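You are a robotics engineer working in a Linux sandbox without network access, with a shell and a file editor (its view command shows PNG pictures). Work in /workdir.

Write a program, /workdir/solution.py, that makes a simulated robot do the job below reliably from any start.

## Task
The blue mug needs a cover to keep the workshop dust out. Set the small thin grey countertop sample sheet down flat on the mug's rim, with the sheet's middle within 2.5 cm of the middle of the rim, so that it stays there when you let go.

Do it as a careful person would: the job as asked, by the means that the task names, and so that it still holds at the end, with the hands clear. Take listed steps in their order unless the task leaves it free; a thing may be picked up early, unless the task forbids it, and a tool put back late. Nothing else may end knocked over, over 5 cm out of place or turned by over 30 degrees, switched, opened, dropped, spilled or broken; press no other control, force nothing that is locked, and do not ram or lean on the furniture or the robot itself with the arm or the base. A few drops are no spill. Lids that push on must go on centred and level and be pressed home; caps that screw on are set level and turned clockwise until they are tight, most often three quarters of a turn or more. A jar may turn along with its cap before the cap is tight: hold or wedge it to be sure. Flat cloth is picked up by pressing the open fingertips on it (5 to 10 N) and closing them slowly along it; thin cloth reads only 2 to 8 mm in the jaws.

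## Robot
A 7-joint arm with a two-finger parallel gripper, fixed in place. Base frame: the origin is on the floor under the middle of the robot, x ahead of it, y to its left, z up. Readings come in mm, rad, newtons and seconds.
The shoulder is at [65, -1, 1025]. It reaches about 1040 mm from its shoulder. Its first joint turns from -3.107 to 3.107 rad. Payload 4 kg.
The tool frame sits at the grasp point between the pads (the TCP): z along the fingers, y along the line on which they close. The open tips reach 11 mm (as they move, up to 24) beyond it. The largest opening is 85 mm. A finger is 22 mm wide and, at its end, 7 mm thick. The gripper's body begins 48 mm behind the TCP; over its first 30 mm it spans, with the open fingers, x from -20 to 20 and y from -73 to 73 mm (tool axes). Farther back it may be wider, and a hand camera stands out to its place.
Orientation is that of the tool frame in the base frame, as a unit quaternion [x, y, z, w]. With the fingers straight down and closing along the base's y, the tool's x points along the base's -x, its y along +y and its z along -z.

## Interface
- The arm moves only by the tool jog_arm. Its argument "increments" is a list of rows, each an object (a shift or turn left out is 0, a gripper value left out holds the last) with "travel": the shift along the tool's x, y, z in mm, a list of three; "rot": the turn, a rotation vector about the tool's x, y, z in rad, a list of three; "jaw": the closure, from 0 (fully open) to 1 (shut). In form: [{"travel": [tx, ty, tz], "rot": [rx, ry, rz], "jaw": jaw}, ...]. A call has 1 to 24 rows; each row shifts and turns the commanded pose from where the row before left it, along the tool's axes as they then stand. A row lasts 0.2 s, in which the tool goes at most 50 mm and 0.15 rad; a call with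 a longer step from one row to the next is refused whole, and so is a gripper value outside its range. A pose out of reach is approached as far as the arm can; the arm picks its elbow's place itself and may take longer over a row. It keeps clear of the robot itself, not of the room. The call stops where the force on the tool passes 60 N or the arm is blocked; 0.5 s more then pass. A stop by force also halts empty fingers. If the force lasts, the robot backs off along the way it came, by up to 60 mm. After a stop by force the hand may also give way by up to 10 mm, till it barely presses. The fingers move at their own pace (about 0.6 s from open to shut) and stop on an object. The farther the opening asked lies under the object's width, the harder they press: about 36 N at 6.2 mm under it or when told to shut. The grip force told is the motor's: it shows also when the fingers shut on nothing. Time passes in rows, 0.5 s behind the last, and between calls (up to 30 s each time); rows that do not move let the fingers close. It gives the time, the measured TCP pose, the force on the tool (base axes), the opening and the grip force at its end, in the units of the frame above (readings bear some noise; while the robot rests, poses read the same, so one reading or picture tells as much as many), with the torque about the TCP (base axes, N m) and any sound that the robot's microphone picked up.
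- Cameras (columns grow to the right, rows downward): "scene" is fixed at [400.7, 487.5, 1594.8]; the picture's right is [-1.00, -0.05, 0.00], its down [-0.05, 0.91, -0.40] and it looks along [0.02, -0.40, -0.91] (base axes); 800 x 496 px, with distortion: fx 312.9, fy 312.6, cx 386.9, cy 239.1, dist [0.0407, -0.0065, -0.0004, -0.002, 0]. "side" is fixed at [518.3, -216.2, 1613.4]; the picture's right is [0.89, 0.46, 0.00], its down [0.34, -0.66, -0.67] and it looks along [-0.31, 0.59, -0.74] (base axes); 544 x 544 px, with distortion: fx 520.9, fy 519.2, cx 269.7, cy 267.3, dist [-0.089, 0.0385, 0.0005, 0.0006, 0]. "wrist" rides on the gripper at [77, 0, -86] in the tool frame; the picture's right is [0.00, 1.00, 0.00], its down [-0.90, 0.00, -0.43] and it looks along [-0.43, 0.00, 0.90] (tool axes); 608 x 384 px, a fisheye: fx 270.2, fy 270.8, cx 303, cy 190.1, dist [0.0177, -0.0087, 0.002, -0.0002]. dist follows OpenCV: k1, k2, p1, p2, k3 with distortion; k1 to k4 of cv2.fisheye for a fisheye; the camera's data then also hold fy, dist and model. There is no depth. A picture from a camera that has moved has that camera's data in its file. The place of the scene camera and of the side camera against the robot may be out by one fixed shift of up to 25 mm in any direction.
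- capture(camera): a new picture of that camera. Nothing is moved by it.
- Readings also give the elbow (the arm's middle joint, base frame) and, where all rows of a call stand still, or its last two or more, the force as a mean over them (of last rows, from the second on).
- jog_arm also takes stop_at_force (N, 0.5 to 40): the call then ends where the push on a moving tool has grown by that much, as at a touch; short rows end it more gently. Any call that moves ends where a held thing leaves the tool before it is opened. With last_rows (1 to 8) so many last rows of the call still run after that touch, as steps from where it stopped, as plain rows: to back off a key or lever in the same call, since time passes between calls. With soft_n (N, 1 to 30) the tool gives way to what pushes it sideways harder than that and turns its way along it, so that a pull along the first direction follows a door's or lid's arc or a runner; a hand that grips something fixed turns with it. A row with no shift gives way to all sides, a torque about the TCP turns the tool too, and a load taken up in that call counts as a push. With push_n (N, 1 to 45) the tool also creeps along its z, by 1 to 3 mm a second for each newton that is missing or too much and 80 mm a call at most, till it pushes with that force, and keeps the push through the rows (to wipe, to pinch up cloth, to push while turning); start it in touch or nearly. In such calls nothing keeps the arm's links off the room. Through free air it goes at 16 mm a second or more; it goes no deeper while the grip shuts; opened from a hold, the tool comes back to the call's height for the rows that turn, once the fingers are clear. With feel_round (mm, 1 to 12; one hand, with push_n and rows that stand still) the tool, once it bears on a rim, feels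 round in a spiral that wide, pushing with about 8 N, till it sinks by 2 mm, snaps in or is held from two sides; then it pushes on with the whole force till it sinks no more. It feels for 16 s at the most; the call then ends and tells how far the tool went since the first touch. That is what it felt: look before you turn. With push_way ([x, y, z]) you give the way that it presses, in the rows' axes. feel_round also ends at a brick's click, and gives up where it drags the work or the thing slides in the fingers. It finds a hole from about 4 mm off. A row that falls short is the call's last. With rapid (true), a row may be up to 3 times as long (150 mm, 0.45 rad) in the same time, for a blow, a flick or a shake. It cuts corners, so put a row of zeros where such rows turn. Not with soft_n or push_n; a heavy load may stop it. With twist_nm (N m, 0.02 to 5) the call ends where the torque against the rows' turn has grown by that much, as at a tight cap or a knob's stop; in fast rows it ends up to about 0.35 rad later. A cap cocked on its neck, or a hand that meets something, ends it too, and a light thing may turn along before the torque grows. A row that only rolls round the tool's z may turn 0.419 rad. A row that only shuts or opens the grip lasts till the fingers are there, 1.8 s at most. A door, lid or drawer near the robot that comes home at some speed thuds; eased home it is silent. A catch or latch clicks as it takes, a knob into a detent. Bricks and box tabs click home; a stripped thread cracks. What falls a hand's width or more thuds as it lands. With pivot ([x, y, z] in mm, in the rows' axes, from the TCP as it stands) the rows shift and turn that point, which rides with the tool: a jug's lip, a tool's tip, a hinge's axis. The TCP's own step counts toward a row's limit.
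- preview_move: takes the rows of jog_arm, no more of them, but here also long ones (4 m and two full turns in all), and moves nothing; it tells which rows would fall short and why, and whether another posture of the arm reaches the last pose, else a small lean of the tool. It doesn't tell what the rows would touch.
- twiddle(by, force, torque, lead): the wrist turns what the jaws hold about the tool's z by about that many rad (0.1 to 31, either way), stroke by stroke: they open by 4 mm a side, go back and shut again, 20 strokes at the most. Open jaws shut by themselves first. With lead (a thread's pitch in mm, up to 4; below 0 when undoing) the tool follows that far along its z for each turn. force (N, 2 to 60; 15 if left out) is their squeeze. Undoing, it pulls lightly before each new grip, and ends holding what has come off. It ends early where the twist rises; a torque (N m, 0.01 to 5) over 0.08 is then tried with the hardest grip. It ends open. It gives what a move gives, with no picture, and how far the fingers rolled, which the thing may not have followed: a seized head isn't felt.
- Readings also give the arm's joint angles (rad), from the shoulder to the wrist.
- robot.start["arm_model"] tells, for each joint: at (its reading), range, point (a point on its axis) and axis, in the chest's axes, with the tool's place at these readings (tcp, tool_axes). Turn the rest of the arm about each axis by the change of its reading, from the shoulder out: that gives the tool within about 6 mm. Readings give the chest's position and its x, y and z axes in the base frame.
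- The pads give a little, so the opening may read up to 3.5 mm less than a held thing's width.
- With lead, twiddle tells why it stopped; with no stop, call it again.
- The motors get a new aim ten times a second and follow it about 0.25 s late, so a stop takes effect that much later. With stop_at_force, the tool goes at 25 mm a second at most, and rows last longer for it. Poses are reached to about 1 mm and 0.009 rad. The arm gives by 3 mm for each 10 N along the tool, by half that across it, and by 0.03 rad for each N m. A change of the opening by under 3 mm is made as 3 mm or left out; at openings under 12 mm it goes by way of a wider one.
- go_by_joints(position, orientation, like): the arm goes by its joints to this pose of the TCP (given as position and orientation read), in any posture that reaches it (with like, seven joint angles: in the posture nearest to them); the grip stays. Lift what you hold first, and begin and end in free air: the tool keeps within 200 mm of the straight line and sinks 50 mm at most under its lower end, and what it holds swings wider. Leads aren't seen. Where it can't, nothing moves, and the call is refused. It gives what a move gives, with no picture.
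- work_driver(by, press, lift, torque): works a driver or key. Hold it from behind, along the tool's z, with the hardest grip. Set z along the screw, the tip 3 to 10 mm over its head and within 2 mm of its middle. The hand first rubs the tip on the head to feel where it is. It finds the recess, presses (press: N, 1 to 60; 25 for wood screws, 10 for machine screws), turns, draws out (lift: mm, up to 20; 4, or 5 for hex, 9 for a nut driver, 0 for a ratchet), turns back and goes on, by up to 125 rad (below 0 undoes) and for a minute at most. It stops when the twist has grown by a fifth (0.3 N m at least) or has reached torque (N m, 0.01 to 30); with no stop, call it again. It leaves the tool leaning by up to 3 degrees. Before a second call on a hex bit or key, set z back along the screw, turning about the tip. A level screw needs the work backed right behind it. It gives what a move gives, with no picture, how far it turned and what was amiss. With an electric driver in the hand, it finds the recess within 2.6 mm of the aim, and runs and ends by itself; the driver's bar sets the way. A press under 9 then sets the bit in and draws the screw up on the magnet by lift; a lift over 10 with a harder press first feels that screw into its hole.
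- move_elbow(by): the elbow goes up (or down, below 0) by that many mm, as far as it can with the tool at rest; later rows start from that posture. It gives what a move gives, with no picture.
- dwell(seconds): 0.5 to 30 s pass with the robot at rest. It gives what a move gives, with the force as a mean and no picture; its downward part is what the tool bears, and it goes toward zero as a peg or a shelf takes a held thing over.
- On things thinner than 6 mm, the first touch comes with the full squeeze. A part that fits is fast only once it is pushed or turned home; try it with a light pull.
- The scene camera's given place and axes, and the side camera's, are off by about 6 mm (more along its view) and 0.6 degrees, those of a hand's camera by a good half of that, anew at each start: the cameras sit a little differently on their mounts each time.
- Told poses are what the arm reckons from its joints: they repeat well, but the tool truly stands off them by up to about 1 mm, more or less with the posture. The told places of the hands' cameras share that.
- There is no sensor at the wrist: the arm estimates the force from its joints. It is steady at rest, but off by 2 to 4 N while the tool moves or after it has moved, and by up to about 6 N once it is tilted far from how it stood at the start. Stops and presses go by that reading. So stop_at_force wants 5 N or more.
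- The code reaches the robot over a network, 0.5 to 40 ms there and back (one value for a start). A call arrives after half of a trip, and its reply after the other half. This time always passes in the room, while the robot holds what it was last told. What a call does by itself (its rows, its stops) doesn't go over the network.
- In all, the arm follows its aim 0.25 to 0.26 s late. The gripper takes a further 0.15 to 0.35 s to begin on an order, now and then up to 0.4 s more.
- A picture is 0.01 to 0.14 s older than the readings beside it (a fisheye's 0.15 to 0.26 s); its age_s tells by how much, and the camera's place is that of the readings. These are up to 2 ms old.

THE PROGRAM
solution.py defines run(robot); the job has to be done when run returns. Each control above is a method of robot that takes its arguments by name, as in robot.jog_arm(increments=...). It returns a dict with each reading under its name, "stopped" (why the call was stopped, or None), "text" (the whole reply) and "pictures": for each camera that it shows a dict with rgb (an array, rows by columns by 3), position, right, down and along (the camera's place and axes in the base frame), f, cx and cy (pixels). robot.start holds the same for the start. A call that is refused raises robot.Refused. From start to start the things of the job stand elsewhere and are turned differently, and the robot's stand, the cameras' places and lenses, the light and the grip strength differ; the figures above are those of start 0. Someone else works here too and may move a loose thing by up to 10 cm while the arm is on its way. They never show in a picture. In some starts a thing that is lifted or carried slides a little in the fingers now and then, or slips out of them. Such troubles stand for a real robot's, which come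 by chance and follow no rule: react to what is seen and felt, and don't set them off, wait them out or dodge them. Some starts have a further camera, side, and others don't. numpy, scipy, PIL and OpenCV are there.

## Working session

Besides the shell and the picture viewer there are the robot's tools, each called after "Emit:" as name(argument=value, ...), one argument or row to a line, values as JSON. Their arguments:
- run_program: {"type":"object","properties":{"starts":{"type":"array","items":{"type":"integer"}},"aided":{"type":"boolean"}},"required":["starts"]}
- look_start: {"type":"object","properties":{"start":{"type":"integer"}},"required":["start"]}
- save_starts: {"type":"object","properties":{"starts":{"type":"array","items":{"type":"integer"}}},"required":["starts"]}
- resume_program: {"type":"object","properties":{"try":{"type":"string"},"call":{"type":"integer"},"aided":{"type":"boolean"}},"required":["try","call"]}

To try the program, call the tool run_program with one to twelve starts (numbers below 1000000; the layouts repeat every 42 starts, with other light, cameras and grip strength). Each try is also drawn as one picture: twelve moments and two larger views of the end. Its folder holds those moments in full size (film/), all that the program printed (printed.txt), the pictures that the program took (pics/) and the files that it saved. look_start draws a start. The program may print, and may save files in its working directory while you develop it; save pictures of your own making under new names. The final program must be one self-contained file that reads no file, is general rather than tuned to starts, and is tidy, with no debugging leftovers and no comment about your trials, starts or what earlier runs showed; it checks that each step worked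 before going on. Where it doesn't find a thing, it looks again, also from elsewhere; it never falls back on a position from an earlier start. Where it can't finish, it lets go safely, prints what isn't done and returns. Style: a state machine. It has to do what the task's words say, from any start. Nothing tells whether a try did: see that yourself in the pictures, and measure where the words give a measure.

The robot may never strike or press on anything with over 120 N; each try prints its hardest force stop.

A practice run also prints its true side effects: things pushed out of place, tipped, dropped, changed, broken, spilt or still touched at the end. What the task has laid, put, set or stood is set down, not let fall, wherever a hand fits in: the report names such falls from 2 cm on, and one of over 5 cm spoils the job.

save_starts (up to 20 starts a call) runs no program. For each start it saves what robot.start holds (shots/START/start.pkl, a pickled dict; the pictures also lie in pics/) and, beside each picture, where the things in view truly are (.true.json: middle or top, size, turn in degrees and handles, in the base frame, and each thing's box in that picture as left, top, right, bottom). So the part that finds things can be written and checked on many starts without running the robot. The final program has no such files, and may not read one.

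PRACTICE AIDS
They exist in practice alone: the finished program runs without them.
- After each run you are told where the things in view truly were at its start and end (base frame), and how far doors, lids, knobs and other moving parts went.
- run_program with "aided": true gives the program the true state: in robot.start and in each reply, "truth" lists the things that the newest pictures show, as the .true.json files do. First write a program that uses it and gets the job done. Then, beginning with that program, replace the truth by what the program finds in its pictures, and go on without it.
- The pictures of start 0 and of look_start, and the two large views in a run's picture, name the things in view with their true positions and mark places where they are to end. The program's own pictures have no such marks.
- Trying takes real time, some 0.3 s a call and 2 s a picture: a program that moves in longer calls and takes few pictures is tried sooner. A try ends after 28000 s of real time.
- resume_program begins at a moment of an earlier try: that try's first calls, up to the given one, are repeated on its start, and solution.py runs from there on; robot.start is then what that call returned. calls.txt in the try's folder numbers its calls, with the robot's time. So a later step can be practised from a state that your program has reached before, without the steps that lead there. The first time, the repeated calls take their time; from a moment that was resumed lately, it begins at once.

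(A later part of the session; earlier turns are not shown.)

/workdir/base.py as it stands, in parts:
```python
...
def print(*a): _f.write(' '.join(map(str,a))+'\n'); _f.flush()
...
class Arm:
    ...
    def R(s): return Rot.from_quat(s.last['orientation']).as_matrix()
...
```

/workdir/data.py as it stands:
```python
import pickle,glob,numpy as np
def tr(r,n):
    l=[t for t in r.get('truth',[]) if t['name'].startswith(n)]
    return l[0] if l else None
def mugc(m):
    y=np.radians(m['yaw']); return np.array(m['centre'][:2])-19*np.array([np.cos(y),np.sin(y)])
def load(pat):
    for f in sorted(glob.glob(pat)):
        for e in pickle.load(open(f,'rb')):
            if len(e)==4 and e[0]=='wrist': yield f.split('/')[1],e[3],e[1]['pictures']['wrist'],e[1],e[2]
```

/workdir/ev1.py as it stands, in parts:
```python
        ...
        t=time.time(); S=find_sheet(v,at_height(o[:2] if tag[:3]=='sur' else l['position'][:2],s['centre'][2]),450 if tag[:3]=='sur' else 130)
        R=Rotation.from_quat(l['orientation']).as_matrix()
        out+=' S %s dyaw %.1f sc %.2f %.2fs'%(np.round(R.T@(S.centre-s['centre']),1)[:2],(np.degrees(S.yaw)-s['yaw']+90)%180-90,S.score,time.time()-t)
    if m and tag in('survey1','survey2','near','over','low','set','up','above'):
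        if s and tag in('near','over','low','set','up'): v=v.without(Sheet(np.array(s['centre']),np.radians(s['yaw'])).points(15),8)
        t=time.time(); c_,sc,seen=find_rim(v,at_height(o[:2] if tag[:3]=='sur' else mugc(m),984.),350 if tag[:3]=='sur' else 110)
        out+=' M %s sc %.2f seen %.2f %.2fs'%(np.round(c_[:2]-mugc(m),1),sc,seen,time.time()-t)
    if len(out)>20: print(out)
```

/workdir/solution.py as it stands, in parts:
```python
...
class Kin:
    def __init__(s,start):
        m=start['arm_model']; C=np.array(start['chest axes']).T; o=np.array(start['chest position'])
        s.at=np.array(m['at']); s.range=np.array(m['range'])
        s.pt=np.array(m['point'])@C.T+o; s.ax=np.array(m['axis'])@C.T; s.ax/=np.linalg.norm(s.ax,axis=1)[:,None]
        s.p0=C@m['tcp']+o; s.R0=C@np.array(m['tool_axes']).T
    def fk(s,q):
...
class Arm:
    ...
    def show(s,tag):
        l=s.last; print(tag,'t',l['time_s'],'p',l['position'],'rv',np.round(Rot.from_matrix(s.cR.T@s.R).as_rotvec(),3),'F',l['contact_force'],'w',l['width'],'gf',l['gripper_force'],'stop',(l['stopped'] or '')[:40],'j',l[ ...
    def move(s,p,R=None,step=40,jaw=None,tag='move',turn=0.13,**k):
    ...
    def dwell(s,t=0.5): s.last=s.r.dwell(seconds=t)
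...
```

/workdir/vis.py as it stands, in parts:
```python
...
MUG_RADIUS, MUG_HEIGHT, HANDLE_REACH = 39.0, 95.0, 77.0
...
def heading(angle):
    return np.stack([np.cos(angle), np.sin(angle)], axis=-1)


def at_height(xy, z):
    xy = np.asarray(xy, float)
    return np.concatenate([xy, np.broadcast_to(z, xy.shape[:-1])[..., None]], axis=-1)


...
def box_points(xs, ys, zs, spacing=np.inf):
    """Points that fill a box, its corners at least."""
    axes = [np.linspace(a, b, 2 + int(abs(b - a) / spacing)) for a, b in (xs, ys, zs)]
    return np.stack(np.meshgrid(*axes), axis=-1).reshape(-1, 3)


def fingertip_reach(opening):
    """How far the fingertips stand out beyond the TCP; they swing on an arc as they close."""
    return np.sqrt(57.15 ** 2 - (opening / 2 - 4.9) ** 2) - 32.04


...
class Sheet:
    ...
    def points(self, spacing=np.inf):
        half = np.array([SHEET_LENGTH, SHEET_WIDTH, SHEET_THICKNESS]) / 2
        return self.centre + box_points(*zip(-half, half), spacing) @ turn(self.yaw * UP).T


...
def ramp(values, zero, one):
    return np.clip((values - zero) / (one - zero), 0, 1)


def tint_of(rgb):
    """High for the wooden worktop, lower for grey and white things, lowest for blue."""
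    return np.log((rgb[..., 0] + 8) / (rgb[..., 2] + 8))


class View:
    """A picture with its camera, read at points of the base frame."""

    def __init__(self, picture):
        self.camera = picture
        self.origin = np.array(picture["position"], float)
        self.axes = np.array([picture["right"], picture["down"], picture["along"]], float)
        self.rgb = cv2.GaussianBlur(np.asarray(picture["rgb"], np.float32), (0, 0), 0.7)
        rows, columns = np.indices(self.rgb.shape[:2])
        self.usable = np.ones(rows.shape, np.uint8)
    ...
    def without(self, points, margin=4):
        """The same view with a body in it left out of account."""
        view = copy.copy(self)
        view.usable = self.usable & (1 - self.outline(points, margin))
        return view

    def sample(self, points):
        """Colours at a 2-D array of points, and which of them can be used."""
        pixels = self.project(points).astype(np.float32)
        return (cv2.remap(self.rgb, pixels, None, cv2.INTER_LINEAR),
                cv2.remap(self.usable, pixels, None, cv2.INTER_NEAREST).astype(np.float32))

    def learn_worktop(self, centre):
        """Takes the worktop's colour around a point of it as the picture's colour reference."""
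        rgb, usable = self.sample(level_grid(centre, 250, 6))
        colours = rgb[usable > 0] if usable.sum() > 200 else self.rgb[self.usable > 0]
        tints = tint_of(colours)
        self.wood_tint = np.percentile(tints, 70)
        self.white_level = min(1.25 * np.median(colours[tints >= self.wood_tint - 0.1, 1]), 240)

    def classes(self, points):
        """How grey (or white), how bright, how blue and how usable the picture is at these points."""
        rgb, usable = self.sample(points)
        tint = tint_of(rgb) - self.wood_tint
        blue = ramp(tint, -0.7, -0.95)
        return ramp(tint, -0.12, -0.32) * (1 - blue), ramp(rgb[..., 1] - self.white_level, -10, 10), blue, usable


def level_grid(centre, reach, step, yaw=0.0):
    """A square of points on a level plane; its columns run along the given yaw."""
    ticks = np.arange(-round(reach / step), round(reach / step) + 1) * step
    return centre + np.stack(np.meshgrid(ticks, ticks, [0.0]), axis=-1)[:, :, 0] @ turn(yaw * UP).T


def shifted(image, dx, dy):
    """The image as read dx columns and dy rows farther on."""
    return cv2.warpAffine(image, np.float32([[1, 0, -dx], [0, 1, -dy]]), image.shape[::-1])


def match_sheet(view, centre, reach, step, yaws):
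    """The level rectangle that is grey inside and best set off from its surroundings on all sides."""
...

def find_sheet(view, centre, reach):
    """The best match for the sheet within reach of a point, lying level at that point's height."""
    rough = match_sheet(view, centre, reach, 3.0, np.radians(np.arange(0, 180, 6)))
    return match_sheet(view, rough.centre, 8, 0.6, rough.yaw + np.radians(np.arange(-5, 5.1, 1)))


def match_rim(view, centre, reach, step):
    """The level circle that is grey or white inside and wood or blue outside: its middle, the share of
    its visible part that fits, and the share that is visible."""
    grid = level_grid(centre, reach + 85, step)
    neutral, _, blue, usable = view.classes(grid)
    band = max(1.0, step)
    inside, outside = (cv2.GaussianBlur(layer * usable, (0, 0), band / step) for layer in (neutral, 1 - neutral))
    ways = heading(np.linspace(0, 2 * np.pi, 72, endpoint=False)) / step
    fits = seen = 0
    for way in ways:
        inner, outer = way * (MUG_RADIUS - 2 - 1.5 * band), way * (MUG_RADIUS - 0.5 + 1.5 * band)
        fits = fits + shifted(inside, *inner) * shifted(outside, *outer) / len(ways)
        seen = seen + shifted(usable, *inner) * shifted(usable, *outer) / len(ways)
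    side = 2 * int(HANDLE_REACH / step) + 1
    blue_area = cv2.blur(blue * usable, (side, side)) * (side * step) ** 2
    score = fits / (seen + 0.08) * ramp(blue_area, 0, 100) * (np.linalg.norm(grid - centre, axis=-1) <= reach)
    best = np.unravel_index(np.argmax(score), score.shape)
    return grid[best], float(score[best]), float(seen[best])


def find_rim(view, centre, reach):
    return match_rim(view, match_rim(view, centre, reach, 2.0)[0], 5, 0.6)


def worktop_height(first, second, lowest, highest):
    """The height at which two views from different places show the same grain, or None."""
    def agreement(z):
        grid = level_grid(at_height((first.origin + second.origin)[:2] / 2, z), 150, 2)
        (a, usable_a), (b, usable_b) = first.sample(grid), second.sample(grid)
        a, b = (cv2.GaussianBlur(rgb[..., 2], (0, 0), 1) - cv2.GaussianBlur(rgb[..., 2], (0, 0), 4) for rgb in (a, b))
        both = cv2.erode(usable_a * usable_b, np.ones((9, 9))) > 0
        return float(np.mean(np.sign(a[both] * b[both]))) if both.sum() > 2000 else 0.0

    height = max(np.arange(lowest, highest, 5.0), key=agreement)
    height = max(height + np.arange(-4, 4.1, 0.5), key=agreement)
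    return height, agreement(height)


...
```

View /workdir/tmp/m.png

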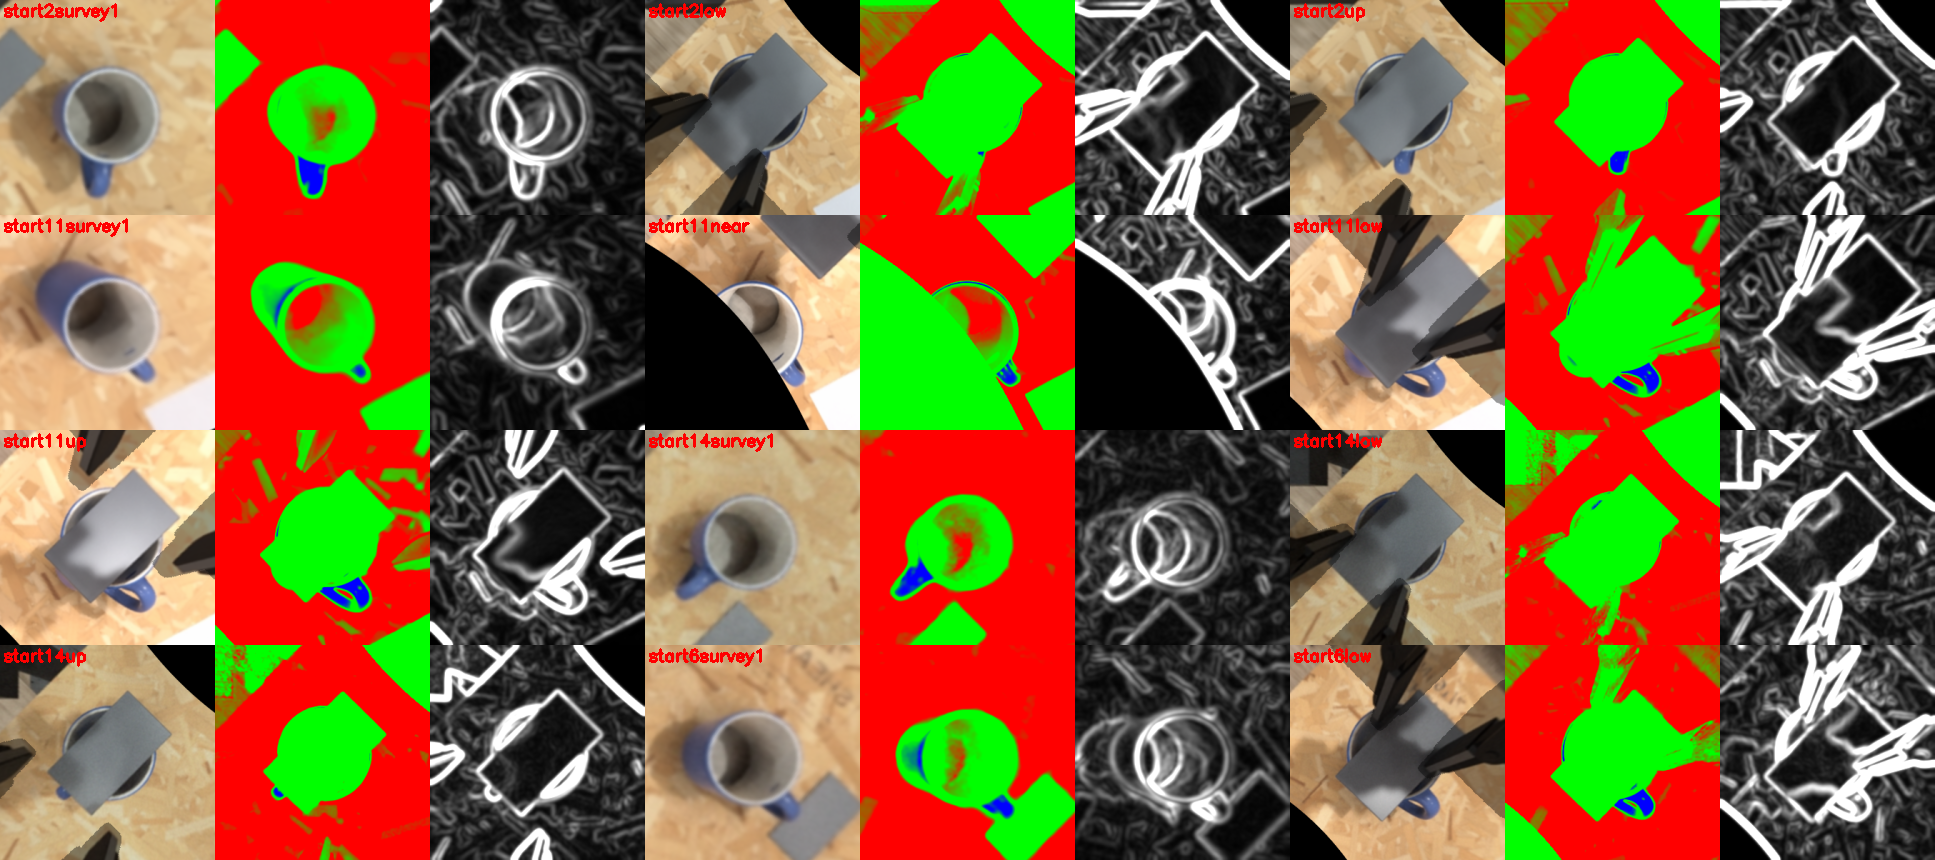

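```bash
cd /workdir; python3 - <<'E'
s=open('vis.py').read()
s=s.replace("return np.log((rgb[..., 0] + 8) / (rgb[..., 2] + 8))","return np.log((rgb[..., 0] + rgb[..., 1] + 16) / (2 * rgb[..., 2] + 16))")
s=s.replace("blue = ramp(tint, -0.7, -0.95)","blue = ramp(tint, -0.56, -0.72)").replace("ramp(tint, -0.12, -0.32) * (1 - blue)","ramp(tint, -0.11, -0.27) * (1 - blue)")
a=s.index("def find_sheet"); b=s.index("def worktop_height")
s=s[:a]+'''def find_sheet(view, centre, reach):
    """The best match for the sheet within reach of a point, lying level at about that point's height."""
    sheet = match_sheet(view, centre, reach, 3.0, np.radians(np.arange(0, 180, 6)))
    for yaw_step in np.radians([2.0, 0.7]):
        sheet = match_sheet(view, sheet.centre, 8, 0.8, sheet.yaw + yaw_step * np.arange(-2, 3))
        ray = (view.origin - sheet.centre) / (view.origin - sheet.centre)[2]
        sheet = max((match_sheet(view, sheet.centre + ray * (z - sheet.centre[2]), 5, 0.8, [sheet.yaw])
                     for z in centre[2] + np.arange(-12, 13, 2)), key=lambda match: match.score)
    return sheet


def match_rim(view, centre, reach, step):
    """The level circle of the rim's size along which the picture's edges run best, with blue beside it.
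    Gives its middle, how well its visible part fits, and the share of it that is visible."""
    grid = level_grid(centre, reach + 85, step)
    neutral, _, blue, usable = view.classes(grid)
    usable = cv2.erode(usable, np.ones((3, 3)))
    gy, gx = np.gradient(cv2.GaussianBlur(np.log(view.sample(grid)[0] + 20), (0, 0), 0.6 / step), step, axis=(0, 1))
    level, slanted, strength = (cv2.GaussianBlur(term.sum(axis=-1), (0, 0), 1 / step)
                                for term in (gx * gx - gy * gy, 2 * gx * gy, gx * gx + gy * gy))
    weight = usable * np.minimum(neutral + blue, 1) / (strength + 0.002)
    x, y = np.moveaxis(level_grid(np.zeros(3), MUG_RADIUS + 4, step), -1, 0)[:2]
    ring = np.exp(-0.5 * ((np.hypot(x, y) - MUG_RADIUS + 2) / 1.3) ** 2)
    ring, angle = ring / ring.sum(), 2 * np.arctan2(y, x)
    fits, seen = (sum(cv2.filter2D(layer.astype(np.float32), -1, kernel) for layer, kernel in terms) for terms in (
        [(level * weight, ring * np.cos(angle)), (slanted * weight, ring * np.sin(angle))], [(usable, ring)]))
    side = 2 * int(HANDLE_REACH / step) + 1
    blue_area = cv2.blur(blue * usable, (side, side)) * (side * step) ** 2
    score = fits / (seen + 0.08) * ramp(blue_area, 0, 40) * (np.linalg.norm(grid - centre, axis=-1) <= reach)
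    best = np.unravel_index(np.argmax(score), score.shape)
    return grid[best], float(score[best]), float(seen[best])


def find_rim(view, centre, reach):
    return match_rim(view, match_rim(view, centre, reach, 1.5)[0], 5, 0.6)


'''+s[b:]
open('vis.py','w').write(s)
e=open('ev1.py').read()
e=e.replace("np.round(R.T@(S.centre-s['centre']),1)[:2]","np.round(R.T@(S.centre-s['centre']),1)")
e=e.replace("        R=Rotation.from_quat(l['orientation']).as_matrix()\n","        R=Rotation.from_quat(l['orientation']).as_matrix()\n        if tag=='z950': off=R.T@(S.centre-s['centre'])\n")
e=e.replace("Sheet(np.array(s['centre']),np.radians(s['yaw'])).points(15),8)","Sheet(np.array(s['centre'])+R@off,np.radians(s['yaw'])).points(15),3)")
e=e.replace("np.round(c_[:2]-mugc(m),1)","np.round((R.T@at_height(c_[:2]-mugc(m),0.))[:2],1)")
open('ev1.py','w').write(e)
E
python3 ev1.py | grep -v -e z985 -e z922 | cut -c1-120
```

```text
start2  survey1  S [ 9.8 -2.5 -6.4] dyaw -0.3 sc 0.71 0.59s M [ 6.6 -2.2] sc 0.81 seen 1.00 0.22s
start2  survey2  H 899.0 0.58 0.32s S [11.5 -2.9 -7.9] dyaw -0.3 sc 0.71 0.52s M [ 6.6 -4.9] sc 0.79 seen 1.00 0.18s
start2  above    S [ 9.3 -0.4 -5.9] dyaw -1.0 sc 0.80 0.18s M [ 9.6 -3.1] sc 0.82 seen 1.00 0.06s
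start2  z950     S [ 9.   0.5 -6. ] dyaw -0.3 sc 0.84 0.41s
start2  grip     S [ 8.   1.4 -6. ] dyaw -0.7 sc 0.77 0.18s
start2  over     M [ 6.4 -3.4] sc 0.26 seen 0.10 0.06s
start2  low      M [ 4.9 -0.6] sc 0.51 seen 0.23 0.06s
start2  set      M [ 5.7 -0.6] sc 0.75 seen 0.34 0.10s
start2  up       S [ 8.9 -0.6 -6. ] dyaw -0.7 sc 0.47 0.20s M [ 5.7 -0.6] sc 0.77 seen 0.35 0.06s
start10 survey1  S [-4.1 -3.9  9.1] dyaw -0.3 sc 0.73 0.64s M [-4.1 -5.6] sc 0.77 seen 1.00 0.19s
start10 survey2  H 884.5 0.38 0.47s S [-3.9 -6.5 11.4] dyaw -0.3 sc 0.64 0.60s M [-3.9 -2.1] sc 0.77 seen 1.00 0.37s
start10 above    S [-4.7 -2.9  2. ] dyaw -0.3 sc 0.78 0.28s M [-4.9 -5.7] sc 0.86 seen 1.00 0.08s
start10 z950     S [-5. -2.  2.] dyaw -0.3 sc 0.80 0.21s
start10 grip     S [-3.  -1.9  0. ] dyaw -1.0 sc 0.78 0.19s
start10 near     M [-3.8 -5.1] sc 0.86 seen 1.00 0.06s
start10 over     M [ 0.2 -2.8] sc 0.01 seen 0.07 0.06s
start10 low      M [17.9 65.3] sc 0.06 seen 0.61 0.06s
start10 set      M [20.6 59.2] sc 0.12 seen 0.53 0.06s
start10 up       S [-0.1 -3.  -4. ] dyaw -1.0 sc 0.44 0.23s M [-4.5 -3.2] sc 0.30 seen 0.39 0.06s
start11 survey1  S [ 0.8  2.6 -1.8] dyaw 0.3 sc 0.72 0.48s M [2.1 1.1] sc 0.76 seen 1.00 0.36s
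start11 survey2  H 899.5 0.55 0.41s S [ 1.2 -0.9 -6.1] dyaw 0.3 sc 0.76 0.47s M [ 1.7 -2.6] sc 0.76 seen 1.00 0.19s
start11 above    S [  3.1   1.2 -10. ] dyaw -0.3 sc 0.80 0.17s M [  -1.3 -403. ] sc -0.00 seen -0.00 0.06s
start11 z950     S [  3.3   1.7 -12. ] dyaw 0.3 sc 0.82 0.18s
start11 grip     S [  3.5   2.3 -12. ] dyaw 0.4 sc 0.76 0.19s
start11 lost     S [  3.5   0.8 -12. ] dyaw 0.0 sc 0.81 0.17s
start11 above    S [  2.4   0.6 -10. ] dyaw 0.7 sc 0.80 0.16s M [   5.9 -403. ] sc 0.00 seen 0.00 0.06s
start11 z950     S [  3.3   1.1 -12. ] dyaw 0.7 sc 0.82 0.16s
start11 grip     S [  3.2   2.5 -12. ] dyaw 0.7 sc 0.77 0.18s
start11 near     M [1.6 4.7] sc 0.64 seen 0.56 0.05s
start11 over     M [14.4  2.8] sc 0.25 seen 0.21 0.05s
start11 low      M [-2.   7.4] sc 0.44 seen 0.09 0.06s
start11 set      M [-1.2  6.6] sc 0.48 seen 0.09 0.05s
start11 up       S [  3.7   1.3 -12. ] dyaw 0.0 sc 0.41 0.16s M [-1.1  3.2] sc 0.75 seen 0.29 0.05s
start14 survey1  S [ 0.3 -2.8  2.3] dyaw -0.3 sc 0.69 0.36s M [-1.1 -5.3] sc 0.71 seen 1.00 0.17s
start14 survey2  H 889.0 0.52 0.29s S [-0.3 -5.3  8.7] dyaw 1.0 sc 0.52 0.40s M [-0.8 -3.9] sc 0.76 seen 1.00 0.17s
start14 above    S [ 2.1 -2.3 -0. ] dyaw -0.3 sc 0.76 0.17s M [-0.4 -3.8] sc 0.78 seen 0.65 0.08s
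start14 z950     S [ 1.7 -2.5 -0. ] dyaw -0.3 sc 0.81 0.16s
start14 grip     S [ 1.5 -1.7 -0. ] dyaw -0.3 sc 0.82 0.18s
start14 over     M [2.000e-01 4.031e+02] sc 0.00 seen 0.00 0.05s
start14 low      M [ 0.4 -1.7] sc 0.09 seen 0.31 0.06s
start14 set      M [ 0.4 -1.7] sc 0.52 seen 0.34 0.05s
start14 up       S [ 1.3 -2.4  0. ] dyaw -0.3 sc 0.44 0.16s M [ 0.4 -1.7] sc 0.22 seen 0.39 0.06s
start16 survey1  S [-3.   1.5  7.4] dyaw -1.0 sc 0.74 0.39s M [-4.6 -1.8] sc 0.72 seen 1.00 0.17s
start16 survey2  H 883.5 0.55 0.34s S [-4.8  0.3 11. ] dyaw -0.3 sc 0.75 0.29s M [-5.   1.8] sc 0.71 seen 1.00 0.17s
start16 above    S [-4.2  0.4  6. ] dyaw -0.3 sc 0.80 0.17s M [-3.8 -4.7] sc 0.82 seen 1.00 0.06s
start16 z950     S [-4.2 -0.4  4. ] dyaw -0.3 sc 0.82 0.17s
start16 grip     S [-3.2 -0.8  2. ] dyaw -1.6 sc 0.80 0.16s
start16 near     M [-2.1 -3. ] sc 0.82 seen 1.00 0.06s
start16 over     M [ 0.4 -0.8] sc 0.38 seen 0.08 0.05s
start16 low      M [-1.1 -0.6] sc 0.41 seen 0.08 0.05s
start16 set      M [-0.4 -0.4] sc 0.38 seen 0.07 0.05s
start16 up       S [ 0.6 -0.7 -2. ] dyaw -0.3 sc 0.39 0.17s M [ 0.2 -1.1] sc 0.70 seen 0.40 0.05s
start4  survey1  S [-4.3 -0.7  0.2] dyaw -1.0 sc 0.65 0.28s M [-1.6 -3.3] sc 0.75 seen 1.00 0.16s
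start4  survey2  H 892.5 0.60 0.31s S [-2.  -2.6 -0.9] dyaw -1.0 sc 0.70 0.28s M [-1.3 -2.9] sc 0.78 seen 1.00 0.16s
start4  above    S [ 0.2 -0.7 -4. ] dyaw -1.0 sc 0.79 0.17s M [-1.1  1.1] sc 0.77 seen 0.62 0.05s
start4  z950     S [-0.1 -0.8 -4. ] dyaw -1.0 sc 0.82 0.17s
start4  grip     S [ 0.2  0.3 -4. ] dyaw 1.6 sc 0.76 0.17s
start4  over     M [13.8 -1.5] sc 0.16 seen 0.29 0.06s
start4  low      M [ 4.2 -0.4] sc 0.41 seen 0.08 0.06s
start4  set      M [ 3.  -0.4] sc 0.45 seen 0.09 0.06s
start4  up       S [ 1.6 -1.1 -6. ] dyaw -1.0 sc 0.39 0.16s M [-1.3 -0.8] sc 0.77 seen 0.35 0.05s
start6  survey1  S [ 4.  -4.8 -2.6] dyaw -0.3 sc 0.58 0.26s M [ 2.  -4.1] sc 0.77 seen 1.00 0.16s
start6  survey2  H 893.5 0.58 0.26s S [ 5.  -6.4  0.1] dyaw -0.3 sc 0.62 0.32s M [ 2.7 -4.8] sc 0.77 seen 1.00 0.17s
start6  above    S [ 3.6 -2.1 -6. ] dyaw -0.3 sc 0.80 0.17s M [ 2.8 -5.7] sc 0.73 seen 1.00 0.05s
start6  z950     S [ 3.4 -1.2 -6. ] dyaw -0.3 sc 0.80 0.24s
start6  grip     S [ 3.  -2.3 -6. ] dyaw -3.6 sc 0.75 0.16s
start6  over     M [ 3.2 -1.1] sc 0.67 seen 0.21 0.05s
start6  low      M [3.2 0.2] sc 0.67 seen 0.21 0.05s
start6  lost     S [ 4.2 -5.5 -6. ] dyaw -6.6 sc 0.40 0.16s
start6  above    S [ 4.1 -2.1 -6. ] dyaw -1.0 sc 0.43 0.18s M [ 1.9 -3.2] sc 0.38 seen 1.00 0.05s
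start6  z950     S [ 3.3 -0.1 -4. ] dyaw 0.4 sc 0.37 0.17s
start6  above    S [ 3.4 -1.2 -6. ] dyaw 0.3 sc 0.48 0.17s M [ 3.2 -1.1] sc 0.35 seen 1.00 0.05s
start6  above    S [ 2.8 -1.9 -6. ] dyaw -0.7 sc 0.46 0.16s M [2.1 0.1] sc 0.33 seen 1.00 0.05s
start6  above    S [ 3.3 -1.2 -6. ] dyaw 0.0 sc 0.45 0.17s M [ 2.1 -0. ] sc 0.33 seen 1.00 0.05s
start6  z950     S [ 3.9  4.3 -3.9] dyaw 6.6 sc 0.34 0.18s
start8  survey1  S [-0.7 -4.7 -2.5] dyaw -0.3 sc 0.70 0.38s M [-3.  -2.2] sc 0.75 seen 1.00 0.16s
start8  survey2  H 887.5 0.59 0.26s S [-0.7 -4.1 -2.5] dyaw -0.3 sc 0.72 0.26s M [-2.9 -1. ] sc 0.76 seen 1.00 0.15s
start8  above    S [-1.6 -3.8 -2. ] dyaw -0.3 sc 0.80 0.15s M [-2.00e-01 -4.03e+02] sc -0.00 seen 0.00 0.05s
start8  z950     S [-1.8 -4.1 -2. ] dyaw -0.3 sc 0.81 0.15s
start8  grip     S [-2.6 -3.1 -2. ] dyaw -1.0 sc 0.79 0.15s
start8  near     M [-4.5 -3.2] sc 0.78 seen 0.58 0.05s
start8  over     M [12.1 -3.6] sc 0.23 seen 0.30 0.05s
start8  low      M [13.8 -1.5] sc 0.18 seen 0.33 0.05s
start8  set      M [  -6.2 -105.2] sc 0.15 seen 0.61 0.05s
start8  up       S [-1.5 -3.  -2. ] dyaw -0.3 sc 0.40 0.14s M [-3.2 -3.2] sc 0.13 seen 0.36 0.05s
start9  survey1  S [  0.5 -12.7  -1.9] dyaw -0.3 sc 0.65 0.26s M [-1.7 -8.5] sc 0.78 seen 1.00 0.15s
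start9  survey2  H 882.0 0.66 0.28s S [-1.7 -7.8  1.4] dyaw -0.3 sc 0.70 0.24s M [-2.  -3.9] sc 0.78 seen 1.00 0.15s
start9  above    S [-4.2 -6.4  4. ] dyaw -0.3 sc 0.76 0.14s M [  -1.3 -403. ] sc 0.00 seen 0.00 0.05s
start9  z950     S [-4.1 -5.5  4. ] dyaw 0.3 sc 0.82 0.15s
start9  grip     S [-3.9 -3.7  4. ] dyaw 1.7 sc 0.75 0.14s
start9  near     M [-3.  -4.2] sc 0.75 seen 0.56 0.05s
start9  over     M [-1.3 -4.7] sc 0.36 seen 0.07 0.05s
start9  low      M [-3. 25.] sc 0.27 seen 0.29 0.05s
start9  set      M [-1.  22.3] sc 0.31 seen 0.26 0.05s
start9  up       S [-2.1 -5.5  2. ] dyaw 0.3 sc 0.39 0.14s M [-1.1 -5.3] sc 0.66 seen 0.38 0.05s
```

```bash
cd /workdir; cat > ev2.py <<'E'
from data import *
from vis import *
import json,time
AX=np.array([60.,0])
def blue_spots(view,height):
    step=6
    grid=level_grid(at_height(AX,height),850,step)
    rgb,usable=view.sample(grid)
    tint=tint_of(rgb)-np.median(tint_of(view.rgb))
    blue=cv2.GaussianBlur(ramp(tint,-0.4,-0.6)*usable,(0,0),25/step)
    wood=cv2.GaussianBlur(ramp(tint,0.0,0.15)*usable,(0,0),60/step)
    r=np.linalg.norm(grid[...,:2]-AX,axis=-1)
    score=np.minimum(blue,0.25)*wood**2*(r<850)*(r>200)
    b=np.unravel_index(np.argmax(score),score.shape)
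    return grid[b][:2],score[b]
for s in range(60):
    st=pickle.load(open(f'shots/{s}/start.pkl','rb'))
    T={'truth':json.load(open(f'shots/{s}/pics/000_scene.true.json'))['things']}
    sh,m=tr(T,'cou'),tr(T,'mug'); out=f'{s:2d}'
    for cam in('scene','side'):
        v=View(st['pictures'][cam]); p,sc=blue_spots(v,st['position'][2]-200)
        out+=f' | {cam} blue {np.linalg.norm(p-mugc(m)):4.0f} {sc:.2f}'
        v.learn_worktop(at_height(mugc(m),889.))
        ring=mugc(m)+45*heading(np.linspace(0,6.3,20))
        v=v.without(np.r_[at_height(ring,889.),at_height(ring,984.)],3)
        S=find_sheet(v,at_height(mugc(m),891.),700)
        v2=v.without(Sheet(S.centre,S.yaw).points()*1.0,12)
        F=find_sheet(v2,at_height(mugc(m),891.),700)
        out+=f" sheet {np.linalg.norm(S.centre[:2]-sh['centre'][:2]):4.0f} {S.score:.2f} false {F.score:.2f}"
    print(out)
E
time python3 ev2.py
```

```text
 0 | scene blue   61 0.02 sheet   20 0.35 false 0.12 | side blue  104 0.12 sheet    2 0.59 false 0.11
 1 | scene blue   80 0.08 sheet   18 0.62 false 0.15 | side blue   87 0.12 sheet    6 0.72 false 0.12
 2 | scene blue   48 0.09 sheet   17 0.48 false 0.15 | side blue   51 0.12 sheet   14 0.74 false 0.18
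 3 | scene blue   22 0.11 sheet   12 0.53 false 0.13 | side blue   34 0.06 sheet    9 0.65 false 0.20
 4 | scene blue   59 0.06 sheet    6 0.71 false 0.13 | side blue   96 0.09 sheet    6 0.74 false 0.11
 5 | scene blue   21 0.07 sheet   18 0.64 false 0.17 | side blue   46 0.12 sheet    5 0.76 false 0.09
 6 | scene blue   57 0.03 sheet   20 0.68 false 0.10 | side blue   26 0.04 sheet   13 0.67 false 0.12
 7 | scene blue  140 0.12 sheet   17 0.55 false 0.16 | side blue   69 0.13 sheet   16 0.67 false 0.11
 8 | scene blue   42 0.08 sheet   23 0.72 false 0.12 | side blue  127 0.12 sheet   23 0.47 false 0.26
 9 | scene blue   34 0.12 sheet   11 0.61 false 0.14 | side blue   35 0.11 sheet    7 0.68 false 0.20
10 | scene blue  121 0.04 sheet    6 0.67 false 0.14 | side blue  100 0.07 sheet    7 0.77 false 0.13
11 | scene blue   50 0.10 sheet    9 0.73 false 0.12 | side blue   73 0.13 sheet   18 0.69 false 0.14
12 | scene blue   32 0.04 sheet    9 0.59 false 0.13 | side blue   54 0.07 sheet   16 0.72 false 0.19
13 | scene blue   57 0.12 sheet    4 0.39 false 0.09 | side blue   69 0.09 sheet    8 0.68 false 0.10
14 | scene blue   72 0.09 sheet   14 0.62 false 0.13 | side blue   79 0.08 sheet    9 0.74 false 0.18
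15 | scene blue   43 0.09 sheet   19 0.56 false 0.11 | side blue   86 0.10 sheet   16 0.77 false 0.13
16 | scene blue   52 0.05 sheet   21 0.63 false 0.17 | side blue   46 0.09 sheet   10 0.77 false 0.10
17 | scene blue   43 0.02 sheet   10 0.77 false 0.13 | side blue  112 0.08 sheet    6 0.78 false 0.22
18 | scene blue   85 0.02 sheet   19 0.77 false 0.10 | side blue   29 0.11 sheet    3 0.76 false 0.16
19 | scene blue  107 0.03 sheet   18 0.66 false 0.09 | side blue   27 0.10 sheet   11 0.74 false 0.12
20 | scene blue   33 0.01 sheet   15 0.43 false 0.12 | side blue   56 0.12 sheet    8 0.37 false 0.12
21 | scene blue   60 0.05 sheet    6 0.68 false 0.11 | side blue   72 0.10 sheet   17 0.61 false 0.16
22 | scene blue   86 0.08 sheet   13 0.47 false 0.14 | side blue   97 0.08 sheet   11 0.73 false 0.12
23 | scene blue   85 0.03 sheet   14 0.72 false 0.13 | side blue   47 0.07 sheet   10 0.66 false 0.09
24 | scene blue   53 0.12 sheet    6 0.62 false 0.15 | side blue   42 0.12 sheet    8 0.71 false 0.12
25 | scene blue   25 0.07 sheet   25 0.51 false 0.10 | side blue   56 0.11 sheet    6 0.71 false 0.17
26 | scene blue   68 0.12 sheet   12 0.43 false 0.09 | side blue   93 0.13 sheet    8 0.35 false 0.17
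27 | scene blue   61 0.06 sheet   13 0.57 false 0.15 | side blue   74 0.08 sheet    8 0.76 false 0.20
28 | scene blue  106 0.04 sheet   17 0.47 false 0.12 | side blue   68 0.13 sheet   13 0.41 false 0.10
29 | scene blue   34 0.13 sheet   16 0.47 false 0.11 | side blue   58 0.10 sheet    7 0.72 false 0.11
30 | scene blue   67 0.05 sheet   14 0.66 false 0.06 | side blue  121 0.11 sheet    9 0.73 false 0.17
31 | scene blue   57 0.02 sheet   18 0.66 false 0.18 | side blue  106 0.12 sheet    8 0.37 false 0.15
32 | scene blue  179 0.11 sheet    8 0.26 false 0.16 | side blue  126 0.12 sheet    8 0.48 false 0.17
33 | scene blue   90 0.14 sheet    3 0.65 false 0.09 | side blue   75 0.07 sheet    2 0.61 false 0.14
34 | scene blue   61 0.10 sheet    5 0.60 false 0.12 | side blue   40 0.10 sheet    4 0.74 false 0.14
35 | scene blue   49 0.03 sheet   20 0.27 false 0.12 | side blue   54 0.13 sheet    6 0.34 false 0.13
36 | scene blue   73 0.10 sheet   15 0.67 false 0.12 | side blue   91 0.11 sheet    8 0.78 false 0.16
37 | scene blue  281 0.09 sheet   11 0.58 false 0.15 | side blue   43 0.08 sheet   10 0.70 false 0.17
38 | scene blue   61 0.07 sheet   10 0.57 false 0.15 | side blue  126 0.12 sheet    7 0.62 false 0.11
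39 | scene blue   60 0.12 sheet   17 0.54 false 0.10 | side blue   77 0.12 sheet    8 0.60 false 0.14
40 | scene blue   53 0.03 sheet    3 0.68 false 0.09 | side blue  483 0.07 sheet   11 0.75 false 0.20
41 | scene blue   41 0.05 sheet   11 0.73 false 0.13 | side blue   51 0.10 sheet   10 0.75 false 0.17
42 | scene blue   28 0.09 sheet   16 0.40 false 0.13 | side blue   68 0.10 sheet    8 0.37 false 0.18
43 | scene blue   62 0.03 sheet   15 0.74 false 0.14 | side blue   78 0.08 sheet    9 0.70 false 0.14
44 | scene blue   66 0.12 sheet   15 0.70 false 0.12 | side blue   89 0.09 sheet   11 0.70 false 0.14
45 | scene blue   58 0.02 sheet   12 0.58 false 0.12 | side blue   41 0.05 sheet   11 0.68 false 0.16
46 | scene blue   43 0.12 sheet   16 0.63 false 0.10 | side blue   48 0.11 sheet    8 0.75 false 0.12
47 | scene blue   39 0.09 sheet    4 0.68 false 0.11 | side blue   24 0.04 sheet    7 0.73 false 0.11
48 | scene blue   44 0.09 sheet    7 0.63 false 0.14 | side blue   52 0.13 sheet   15 0.68 false 0.17
49 | scene blue   88 0.08 sheet   10 0.68 false 0.10 | side blue   73 0.12 sheet    7 0.67 false 0.11
50 | scene blue   45 0.12 sheet    5 0.65 false 0.08 | side blue   48 0.10 sheet   10 0.62 false 0.12
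51 | scene blue  127 0.12 sheet    4 0.51 false 0.16 | side blue  132 0.09 sheet    9 0.75 false 0.19
52 | scene blue   97 0.08 sheet   22 0.62 false 0.14 | side blue  105 0.10 sheet    6 0.73 false 0.13
53 | scene blue   62 0.05 sheet   12 0.77 false 0.11 | side blue   85 0.09 sheet    9 0.79 false 0.15
54 | scene blue   78 0.08 sheet   17 0.60 false 0.12 | side blue   79 0.08 sheet   12 0.75 false 0.14
55 | scene blue   25 0.07 sheet   10 0.69 false 0.11 | side blue   27 0.09 sheet   13 0.69 false 0.09
56 | scene blue  105 0.10 sheet   23 0.66 false 0.09 | side blue  672 0.06 sheet   13 0.50 false 0.16
57 | scene blue   54 0.02 sheet    2 0.68 false 0.11 | side blue   37 0.07 sheet    2 0.73 false 0.14
58 | scene blue   48 0.10 sheet   15 0.76 false 0.14 | side blue   52 0.07 sheet   14 0.79 false 0.12
59 | scene blue   45 0.03 sheet    7 0.69 false 0.13 | side blue   54 0.06 sheet   11 0.70 false 0.14
real	2m44.009s
user	2m29.752s
sys	0m17.977s
```

```bash
cd /workdir; cp solution.py old_collect.py; cat > main.py <<'E'
"""Cover the blue mug with the grey countertop sample.

The hand camera finds the worktop, the mug's rim and the sheet. The sheet is pinched lightly by its long
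edges, carried just above the rim's level, lowered until it bears on the rim, and let go. Each step is
checked by sight or touch, and a failed check leads back to the step that mends it.
Lengths are in mm, angles in rad, forces in N, places in the robot's base frame.
"""
import copy
import itertools
from collections import Counter
from dataclasses import dataclass, replace
from enum import Enum, auto
from functools import lru_cache

import cv2
import numpy as np
from scipy.spatial.transform import Rotation

SHEET_LENGTH, SHEET_WIDTH, SHEET_THICKNESS = 95.0, 52.0, 4.0
MUG_RADIUS, MUG_HEIGHT, HANDLE_REACH = 39.0, 95.0, 77.0

OPEN_WIDE, OPEN_PINCH, OPEN_RELEASE = 78.0, SHEET_WIDTH - 5, SHEET_WIDTH + 12
OVERVIEW_HEIGHT, TRAVEL_HEIGHT, HOVER_HEIGHT = 215.0, 170.0, 48.0    # of the TCP over the worktop
CARRY_GAP = 13.0                 # between the rim and the carried sheet
CAMERA_PITCH = np.radians(25)    # the hand's pitch at which its camera looks straight down
TOUCH_FORCE, GUARD_FORCE = 5.0, 12.0
WELL_PLACED = 15.0               # the sheet's middle from the rim's, as measured
SHEET_MATCH, RIM_MATCH, ARC_MATCH = 0.28, 0.5, 0.33    # least scores at which things count as seen
MOST_VISITS = 10                 # to any one state

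UP = np.array([0.0, 0.0, 1.0])


# ------------------------------------------------------------------------------------------ geometry

def wrap(angle):
    return (angle + np.pi) % (2 * np.pi) - np.pi


def heading(angle):
    return np.stack([np.cos(angle), np.sin(angle)], axis=-1)


def at_height(place, z):
    xy = np.asarray(place, float)[..., :2]
    return np.concatenate([xy, np.broadcast_to(z, xy.shape[:-1])[..., None]], axis=-1)


def apart(a, b):
    """Distance as seen from above."""
    return np.linalg.norm(a[..., :2] - b[..., :2], axis=-1)


def turn(rotation_vector):
    return Rotation.from_rotvec(rotation_vector).as_matrix()


def turn_of(matrix):
    return Rotation.from_matrix(matrix).as_rotvec()


def hand_axes(yaw, pitch=0.0):
    """The tool frame with its x along the yaw and its fingers down, pitched toward that x."""
    return turn(yaw * UP) @ np.diag([1.0, -1.0, -1.0]) @ turn([0.0, pitch, 0.0])


def yaw_of(axes):
    return np.arctan2(axes[0, 1], -axes[1, 1])


def box_points(xs, ys, zs, spacing=np.inf):
    """Points that fill a box, its corners at least."""
    ticks = [np.linspace(a, b, 2 + int(abs(b - a) / spacing)) for a, b in (xs, ys, zs)]
    return np.stack(np.meshgrid(*ticks), axis=-1).reshape(-1, 3)


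def level_grid(centre, reach, step):
    """A square of points on the level plane through centre: columns along x, rows along y."""
    ticks = np.arange(-round(reach / step), round(reach / step) + 1) * step
    return centre + at_height(np.dstack(np.meshgrid(ticks, ticks)), 0.0)


def tip_reach(opening):
    """How far the fingertips stand out beyond the TCP; they swing on an arc as they close."""
    return np.sqrt(57.15 ** 2 - (opening / 2 - 4.9) ** 2) - 32.04


def tip_drop(opening, pitch):
    """How far the lowest corner of the fingertips lies under the TCP."""
    return tip_reach(opening) * np.cos(pitch) + 11 * abs(np.sin(pitch))


def finger_boxes(opening):
    """The fingers and their links in the tool frame."""
    half, tip = opening / 2, tip_reach(opening)
    return [box for side in (-1, 1) for box in (
        ((-11, 11), (side * half, side * (half + 8)), (tip - 38, tip)),
        ((-19, 19), (side * half * 0.6, side * (half * 0.3 + 62)), (-90, tip - 36)))]


@lru_cache
def hand_points(opening):
    """Points all over the fingers, the gripper's body and the camera, in the tool frame."""
    body = [((-60, 45), (-45, 45), (-150, -86)), ((45, 102), (-30, 30), (-130, -84))]
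    return np.concatenate([box_points(*box, 14) for box in finger_boxes(opening) + body])


@dataclass
class Sheet:
    centre: np.ndarray
    yaw: float
    score: float = 0.0

    def points(self, margin=0.0):
        half = np.array([SHEET_LENGTH / 2 + margin, SHEET_WIDTH / 2 + margin, SHEET_THICKNESS / 2])
        return self.centre + box_points(*zip(-half, half), 12) @ turn(self.yaw * UP).T

    def differs_from(self, other, shift):
        return apart(self.centre, other.centre) > shift or abs(wrap(2 * (self.yaw - other.yaw))) > 0.2


@dataclass
class Mug:
    rim: np.ndarray        # the middle of the rim
    handles: np.ndarray    # the directions in which the handle may point

    def body_points(self):
        circle = self.rim[:2] + MUG_RADIUS * heading(np.linspace(0, 2 * np.pi, 24))
        return np.concatenate([at_height(circle, self.rim[2] - drop) for drop in (0.0, MUG_HEIGHT)])

    def clearance(self, points):
        """The gap, seen from above, between the mug and those points that are low enough to meet it."""
        low = points[points[:, 2] < self.rim[2] + 12]
        handle = np.concatenate([self.rim[:2] + reach * heading(self.handles) for reach in (50, 60, HANDLE_REACH - 7)])
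        return min(apart(low, self.rim).min(initial=np.inf) - MUG_RADIUS,
                   apart(low[:, None], handle).min(initial=np.inf) - 8)


@dataclass
class Grip:
    """A way to pinch the sheet: the hand's yaw and pitch, and how far the sheet's middle lies ahead."""
    yaw: float
    pitch: float
    ahead: float

    def pose(self, middle, gap=0.0, opening=SHEET_WIDTH):
        """The hand's pose with the fingertips that gap over the underside of a sheet with this middle."""
        z = middle[2] - SHEET_THICKNESS / 2 + tip_drop(opening, self.pitch) + gap
        slant = tip_reach(opening) * np.sin(self.pitch) - 11 * np.sign(self.pitch) * np.cos(self.pitch)
        return at_height(middle[:2] - (self.ahead + slant) * heading(self.yaw), z), hand_axes(self.yaw, self.pitch)

    def along(self, sheet):
        return replace(self, yaw=self.yaw + wrap(2 * (sheet.yaw - self.yaw)) / 2)


# -------------------------------------------------------------------------------------------- vision

def ramp(values, zero, one):
    return np.clip((values - zero) / (one - zero), 0, 1)


def tint_of(rgb):
    """High for the wooden worktop, lower for grey and white things, lowest for blue ones."""
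    return np.log((rgb[..., 0] + rgb[..., 1] + 16) / (2 * rgb[..., 2] + 16))


def shifted(image, dx, dy):
    """The image as read dx columns and dy rows farther on."""
    return cv2.warpAffine(image, np.float32([[1, 0, -dx], [0, 1, -dy]]), image.shape[::-1])


def peak(scores):
    return np.unravel_index(np.argmax(scores), scores.shape)


class View:
    """A picture with its camera, read at points of the base frame."""

    def __init__(self, picture):
        self.camera = picture
        self.origin = np.array(picture["position"], float)
        self.axes = np.array([picture["right"], picture["down"], picture["along"]], float)
        self.rgb = cv2.GaussianBlur(np.asarray(picture["rgb"], np.float32), (0, 0), 0.7)
        rows, columns = np.indices(self.rgb.shape[:2])
        self.usable = np.ones(rows.shape, np.uint8)
        if picture["model"] == "fisheye":
            self.usable[np.hypot(columns - picture["cx"], rows - picture["cy"]) > 0.48 * rows.shape[1]] = 0
        self.wood_tint = self.white_level = None

    def project(self, points):
        camera, k = self.camera, self.camera["dist"]
        x, y, z = np.moveaxis((points - self.origin) @ self.axes.T, -1, 0)
        radius = np.hypot(x, y) + 1e-9
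        if camera["model"] == "fisheye":
            angle = np.minimum(np.arctan2(radius, z), 1.5)
            scale = angle * np.polyval([k[3], k[2], k[1], k[0], 1], angle ** 2) / radius
            u, v = x * scale, y * scale
        else:
            x, y = np.array([x, y]) / np.maximum(z, radius / 1.7)
            r2 = x * x + y * y
            scale = np.polyval([k[4], k[1], k[0], 1], r2)
            u = x * scale + 2 * k[2] * x * y + k[3] * (r2 + 2 * x * x)
            v = y * scale + 2 * k[3] * x * y + k[2] * (r2 + 2 * y * y)
        return np.stack([camera["cx"] + camera["f"] * u, camera["cy"] + camera["fy"] * v], axis=-1)

    def without(self, points, margin=4):
        """The same view with a convex body, and a margin in pixels around it, left out of account."""
        hull = cv2.convexHull(np.round(self.project(points)).astype(np.int32))
        view = copy.copy(self)
        view.usable = cv2.polylines(cv2.fillConvexPoly(self.usable.copy(), hull, 0), [hull], True, 0, 2 * margin + 1)
        return view

    def taken_from(self, other):
        """The same picture with the camera standing as it did for another view."""
        view = copy.copy(self)
        view.origin, view.axes = other.origin, other.axes
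        return view

    def sample(self, points):
        """The colours at a 2-D array of points, and which of them can be used."""
        pixels = self.project(points).astype(np.float32)
        return (cv2.remap(self.rgb, pixels, None, cv2.INTER_LINEAR),
                cv2.remap(self.usable, pixels, None, cv2.INTER_NEAREST).astype(np.float32))

    def learn_worktop(self, centre):
        """Takes the worktop's colour around a point of it as the reference for this picture."""
        rgb, usable = self.sample(level_grid(centre, 250, 6))
        colours = rgb[usable > 0] if usable.sum() > 200 else self.rgb[self.usable > 0]
        tints = tint_of(colours)
        self.wood_tint = np.percentile(tints, 70)
        self.white_level = min(1.25 * np.median(colours[tints >= self.wood_tint - 0.1, 1]), 240)
        return self

    def classes(self, points):
        """How colourless, how bright, how blue and how usable the picture is at a 2-D array of points."""
        rgb, usable = self.sample(points)
        tint = tint_of(rgb) - self.wood_tint
        blue = ramp(tint, -0.56, -0.72)
        return ramp(tint, -0.11, -0.27) * (1 - blue), ramp(rgb[..., 1] - self.white_level, -10, 10), blue, usable


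def blue_spot(view, centre, reach):
    """Roughly where something blue stands amid wood, within reach of centre and at its height."""
    step = 6
    grid = level_grid(centre, reach, step)
    rgb, usable = view.sample(grid)
    tint = tint_of(rgb) - np.median(tint_of(view.rgb))
    blue = cv2.GaussianBlur(ramp(tint, -0.4, -0.6) * usable, (0, 0), 25 / step)
    wood = cv2.GaussianBlur(ramp(tint, 0.0, 0.15) * usable, (0, 0), 60 / step)
    scores = np.sqrt(blue) * wood ** 3 * (apart(grid, centre) < reach)
    return [grid[peak(scores)]] if scores.max() > 0.005 else []


def worktop_height(first, second, lowest, highest):
    """The height at which two views from different places show the same grain, or None."""
    def agreement(z):
        grid = level_grid(at_height((first.origin + second.origin) / 2, z), 150, 2)
        (a, usable_a), (b, usable_b) = first.sample(grid), second.sample(grid)
        a, b = (cv2.GaussianBlur(rgb[..., 2], (0, 0), 1) - cv2.GaussianBlur(rgb[..., 2], (0, 0), 4) for rgb in (a, b))
        both = cv2.erode(usable_a * usable_b, np.ones((9, 9))) > 0
        return np.mean(np.sign(a[both] * b[both])) if both.sum() > 2000 else 0.0

    height = max(np.arange(lowest, highest, 4.0), key=agreement)
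    height = max(height + np.arange(-3, 3.1, 0.5), key=agreement)
    return height if agreement(height) > 0.2 else None


def match_sheet(view, centre, reach, step, yaws):
    """The level rectangle of the sheet's size that is grey inside and best set off on all four sides."""
    grid = level_grid(centre, reach + 65, step)
    colourless, bright, _, usable = view.classes(grid)
    layers = np.dstack([colourless * (1 - bright) * usable, usable])
    middle, in_reach, band = (len(grid) - 1) / 2, apart(grid, centre) <= reach, max(2 * step, 4.0)

    def mean_grey(image, length, width):
        box = cv2.blur(image, tuple(2 * int(size / step / 2) + 1 for size in (length, width)))
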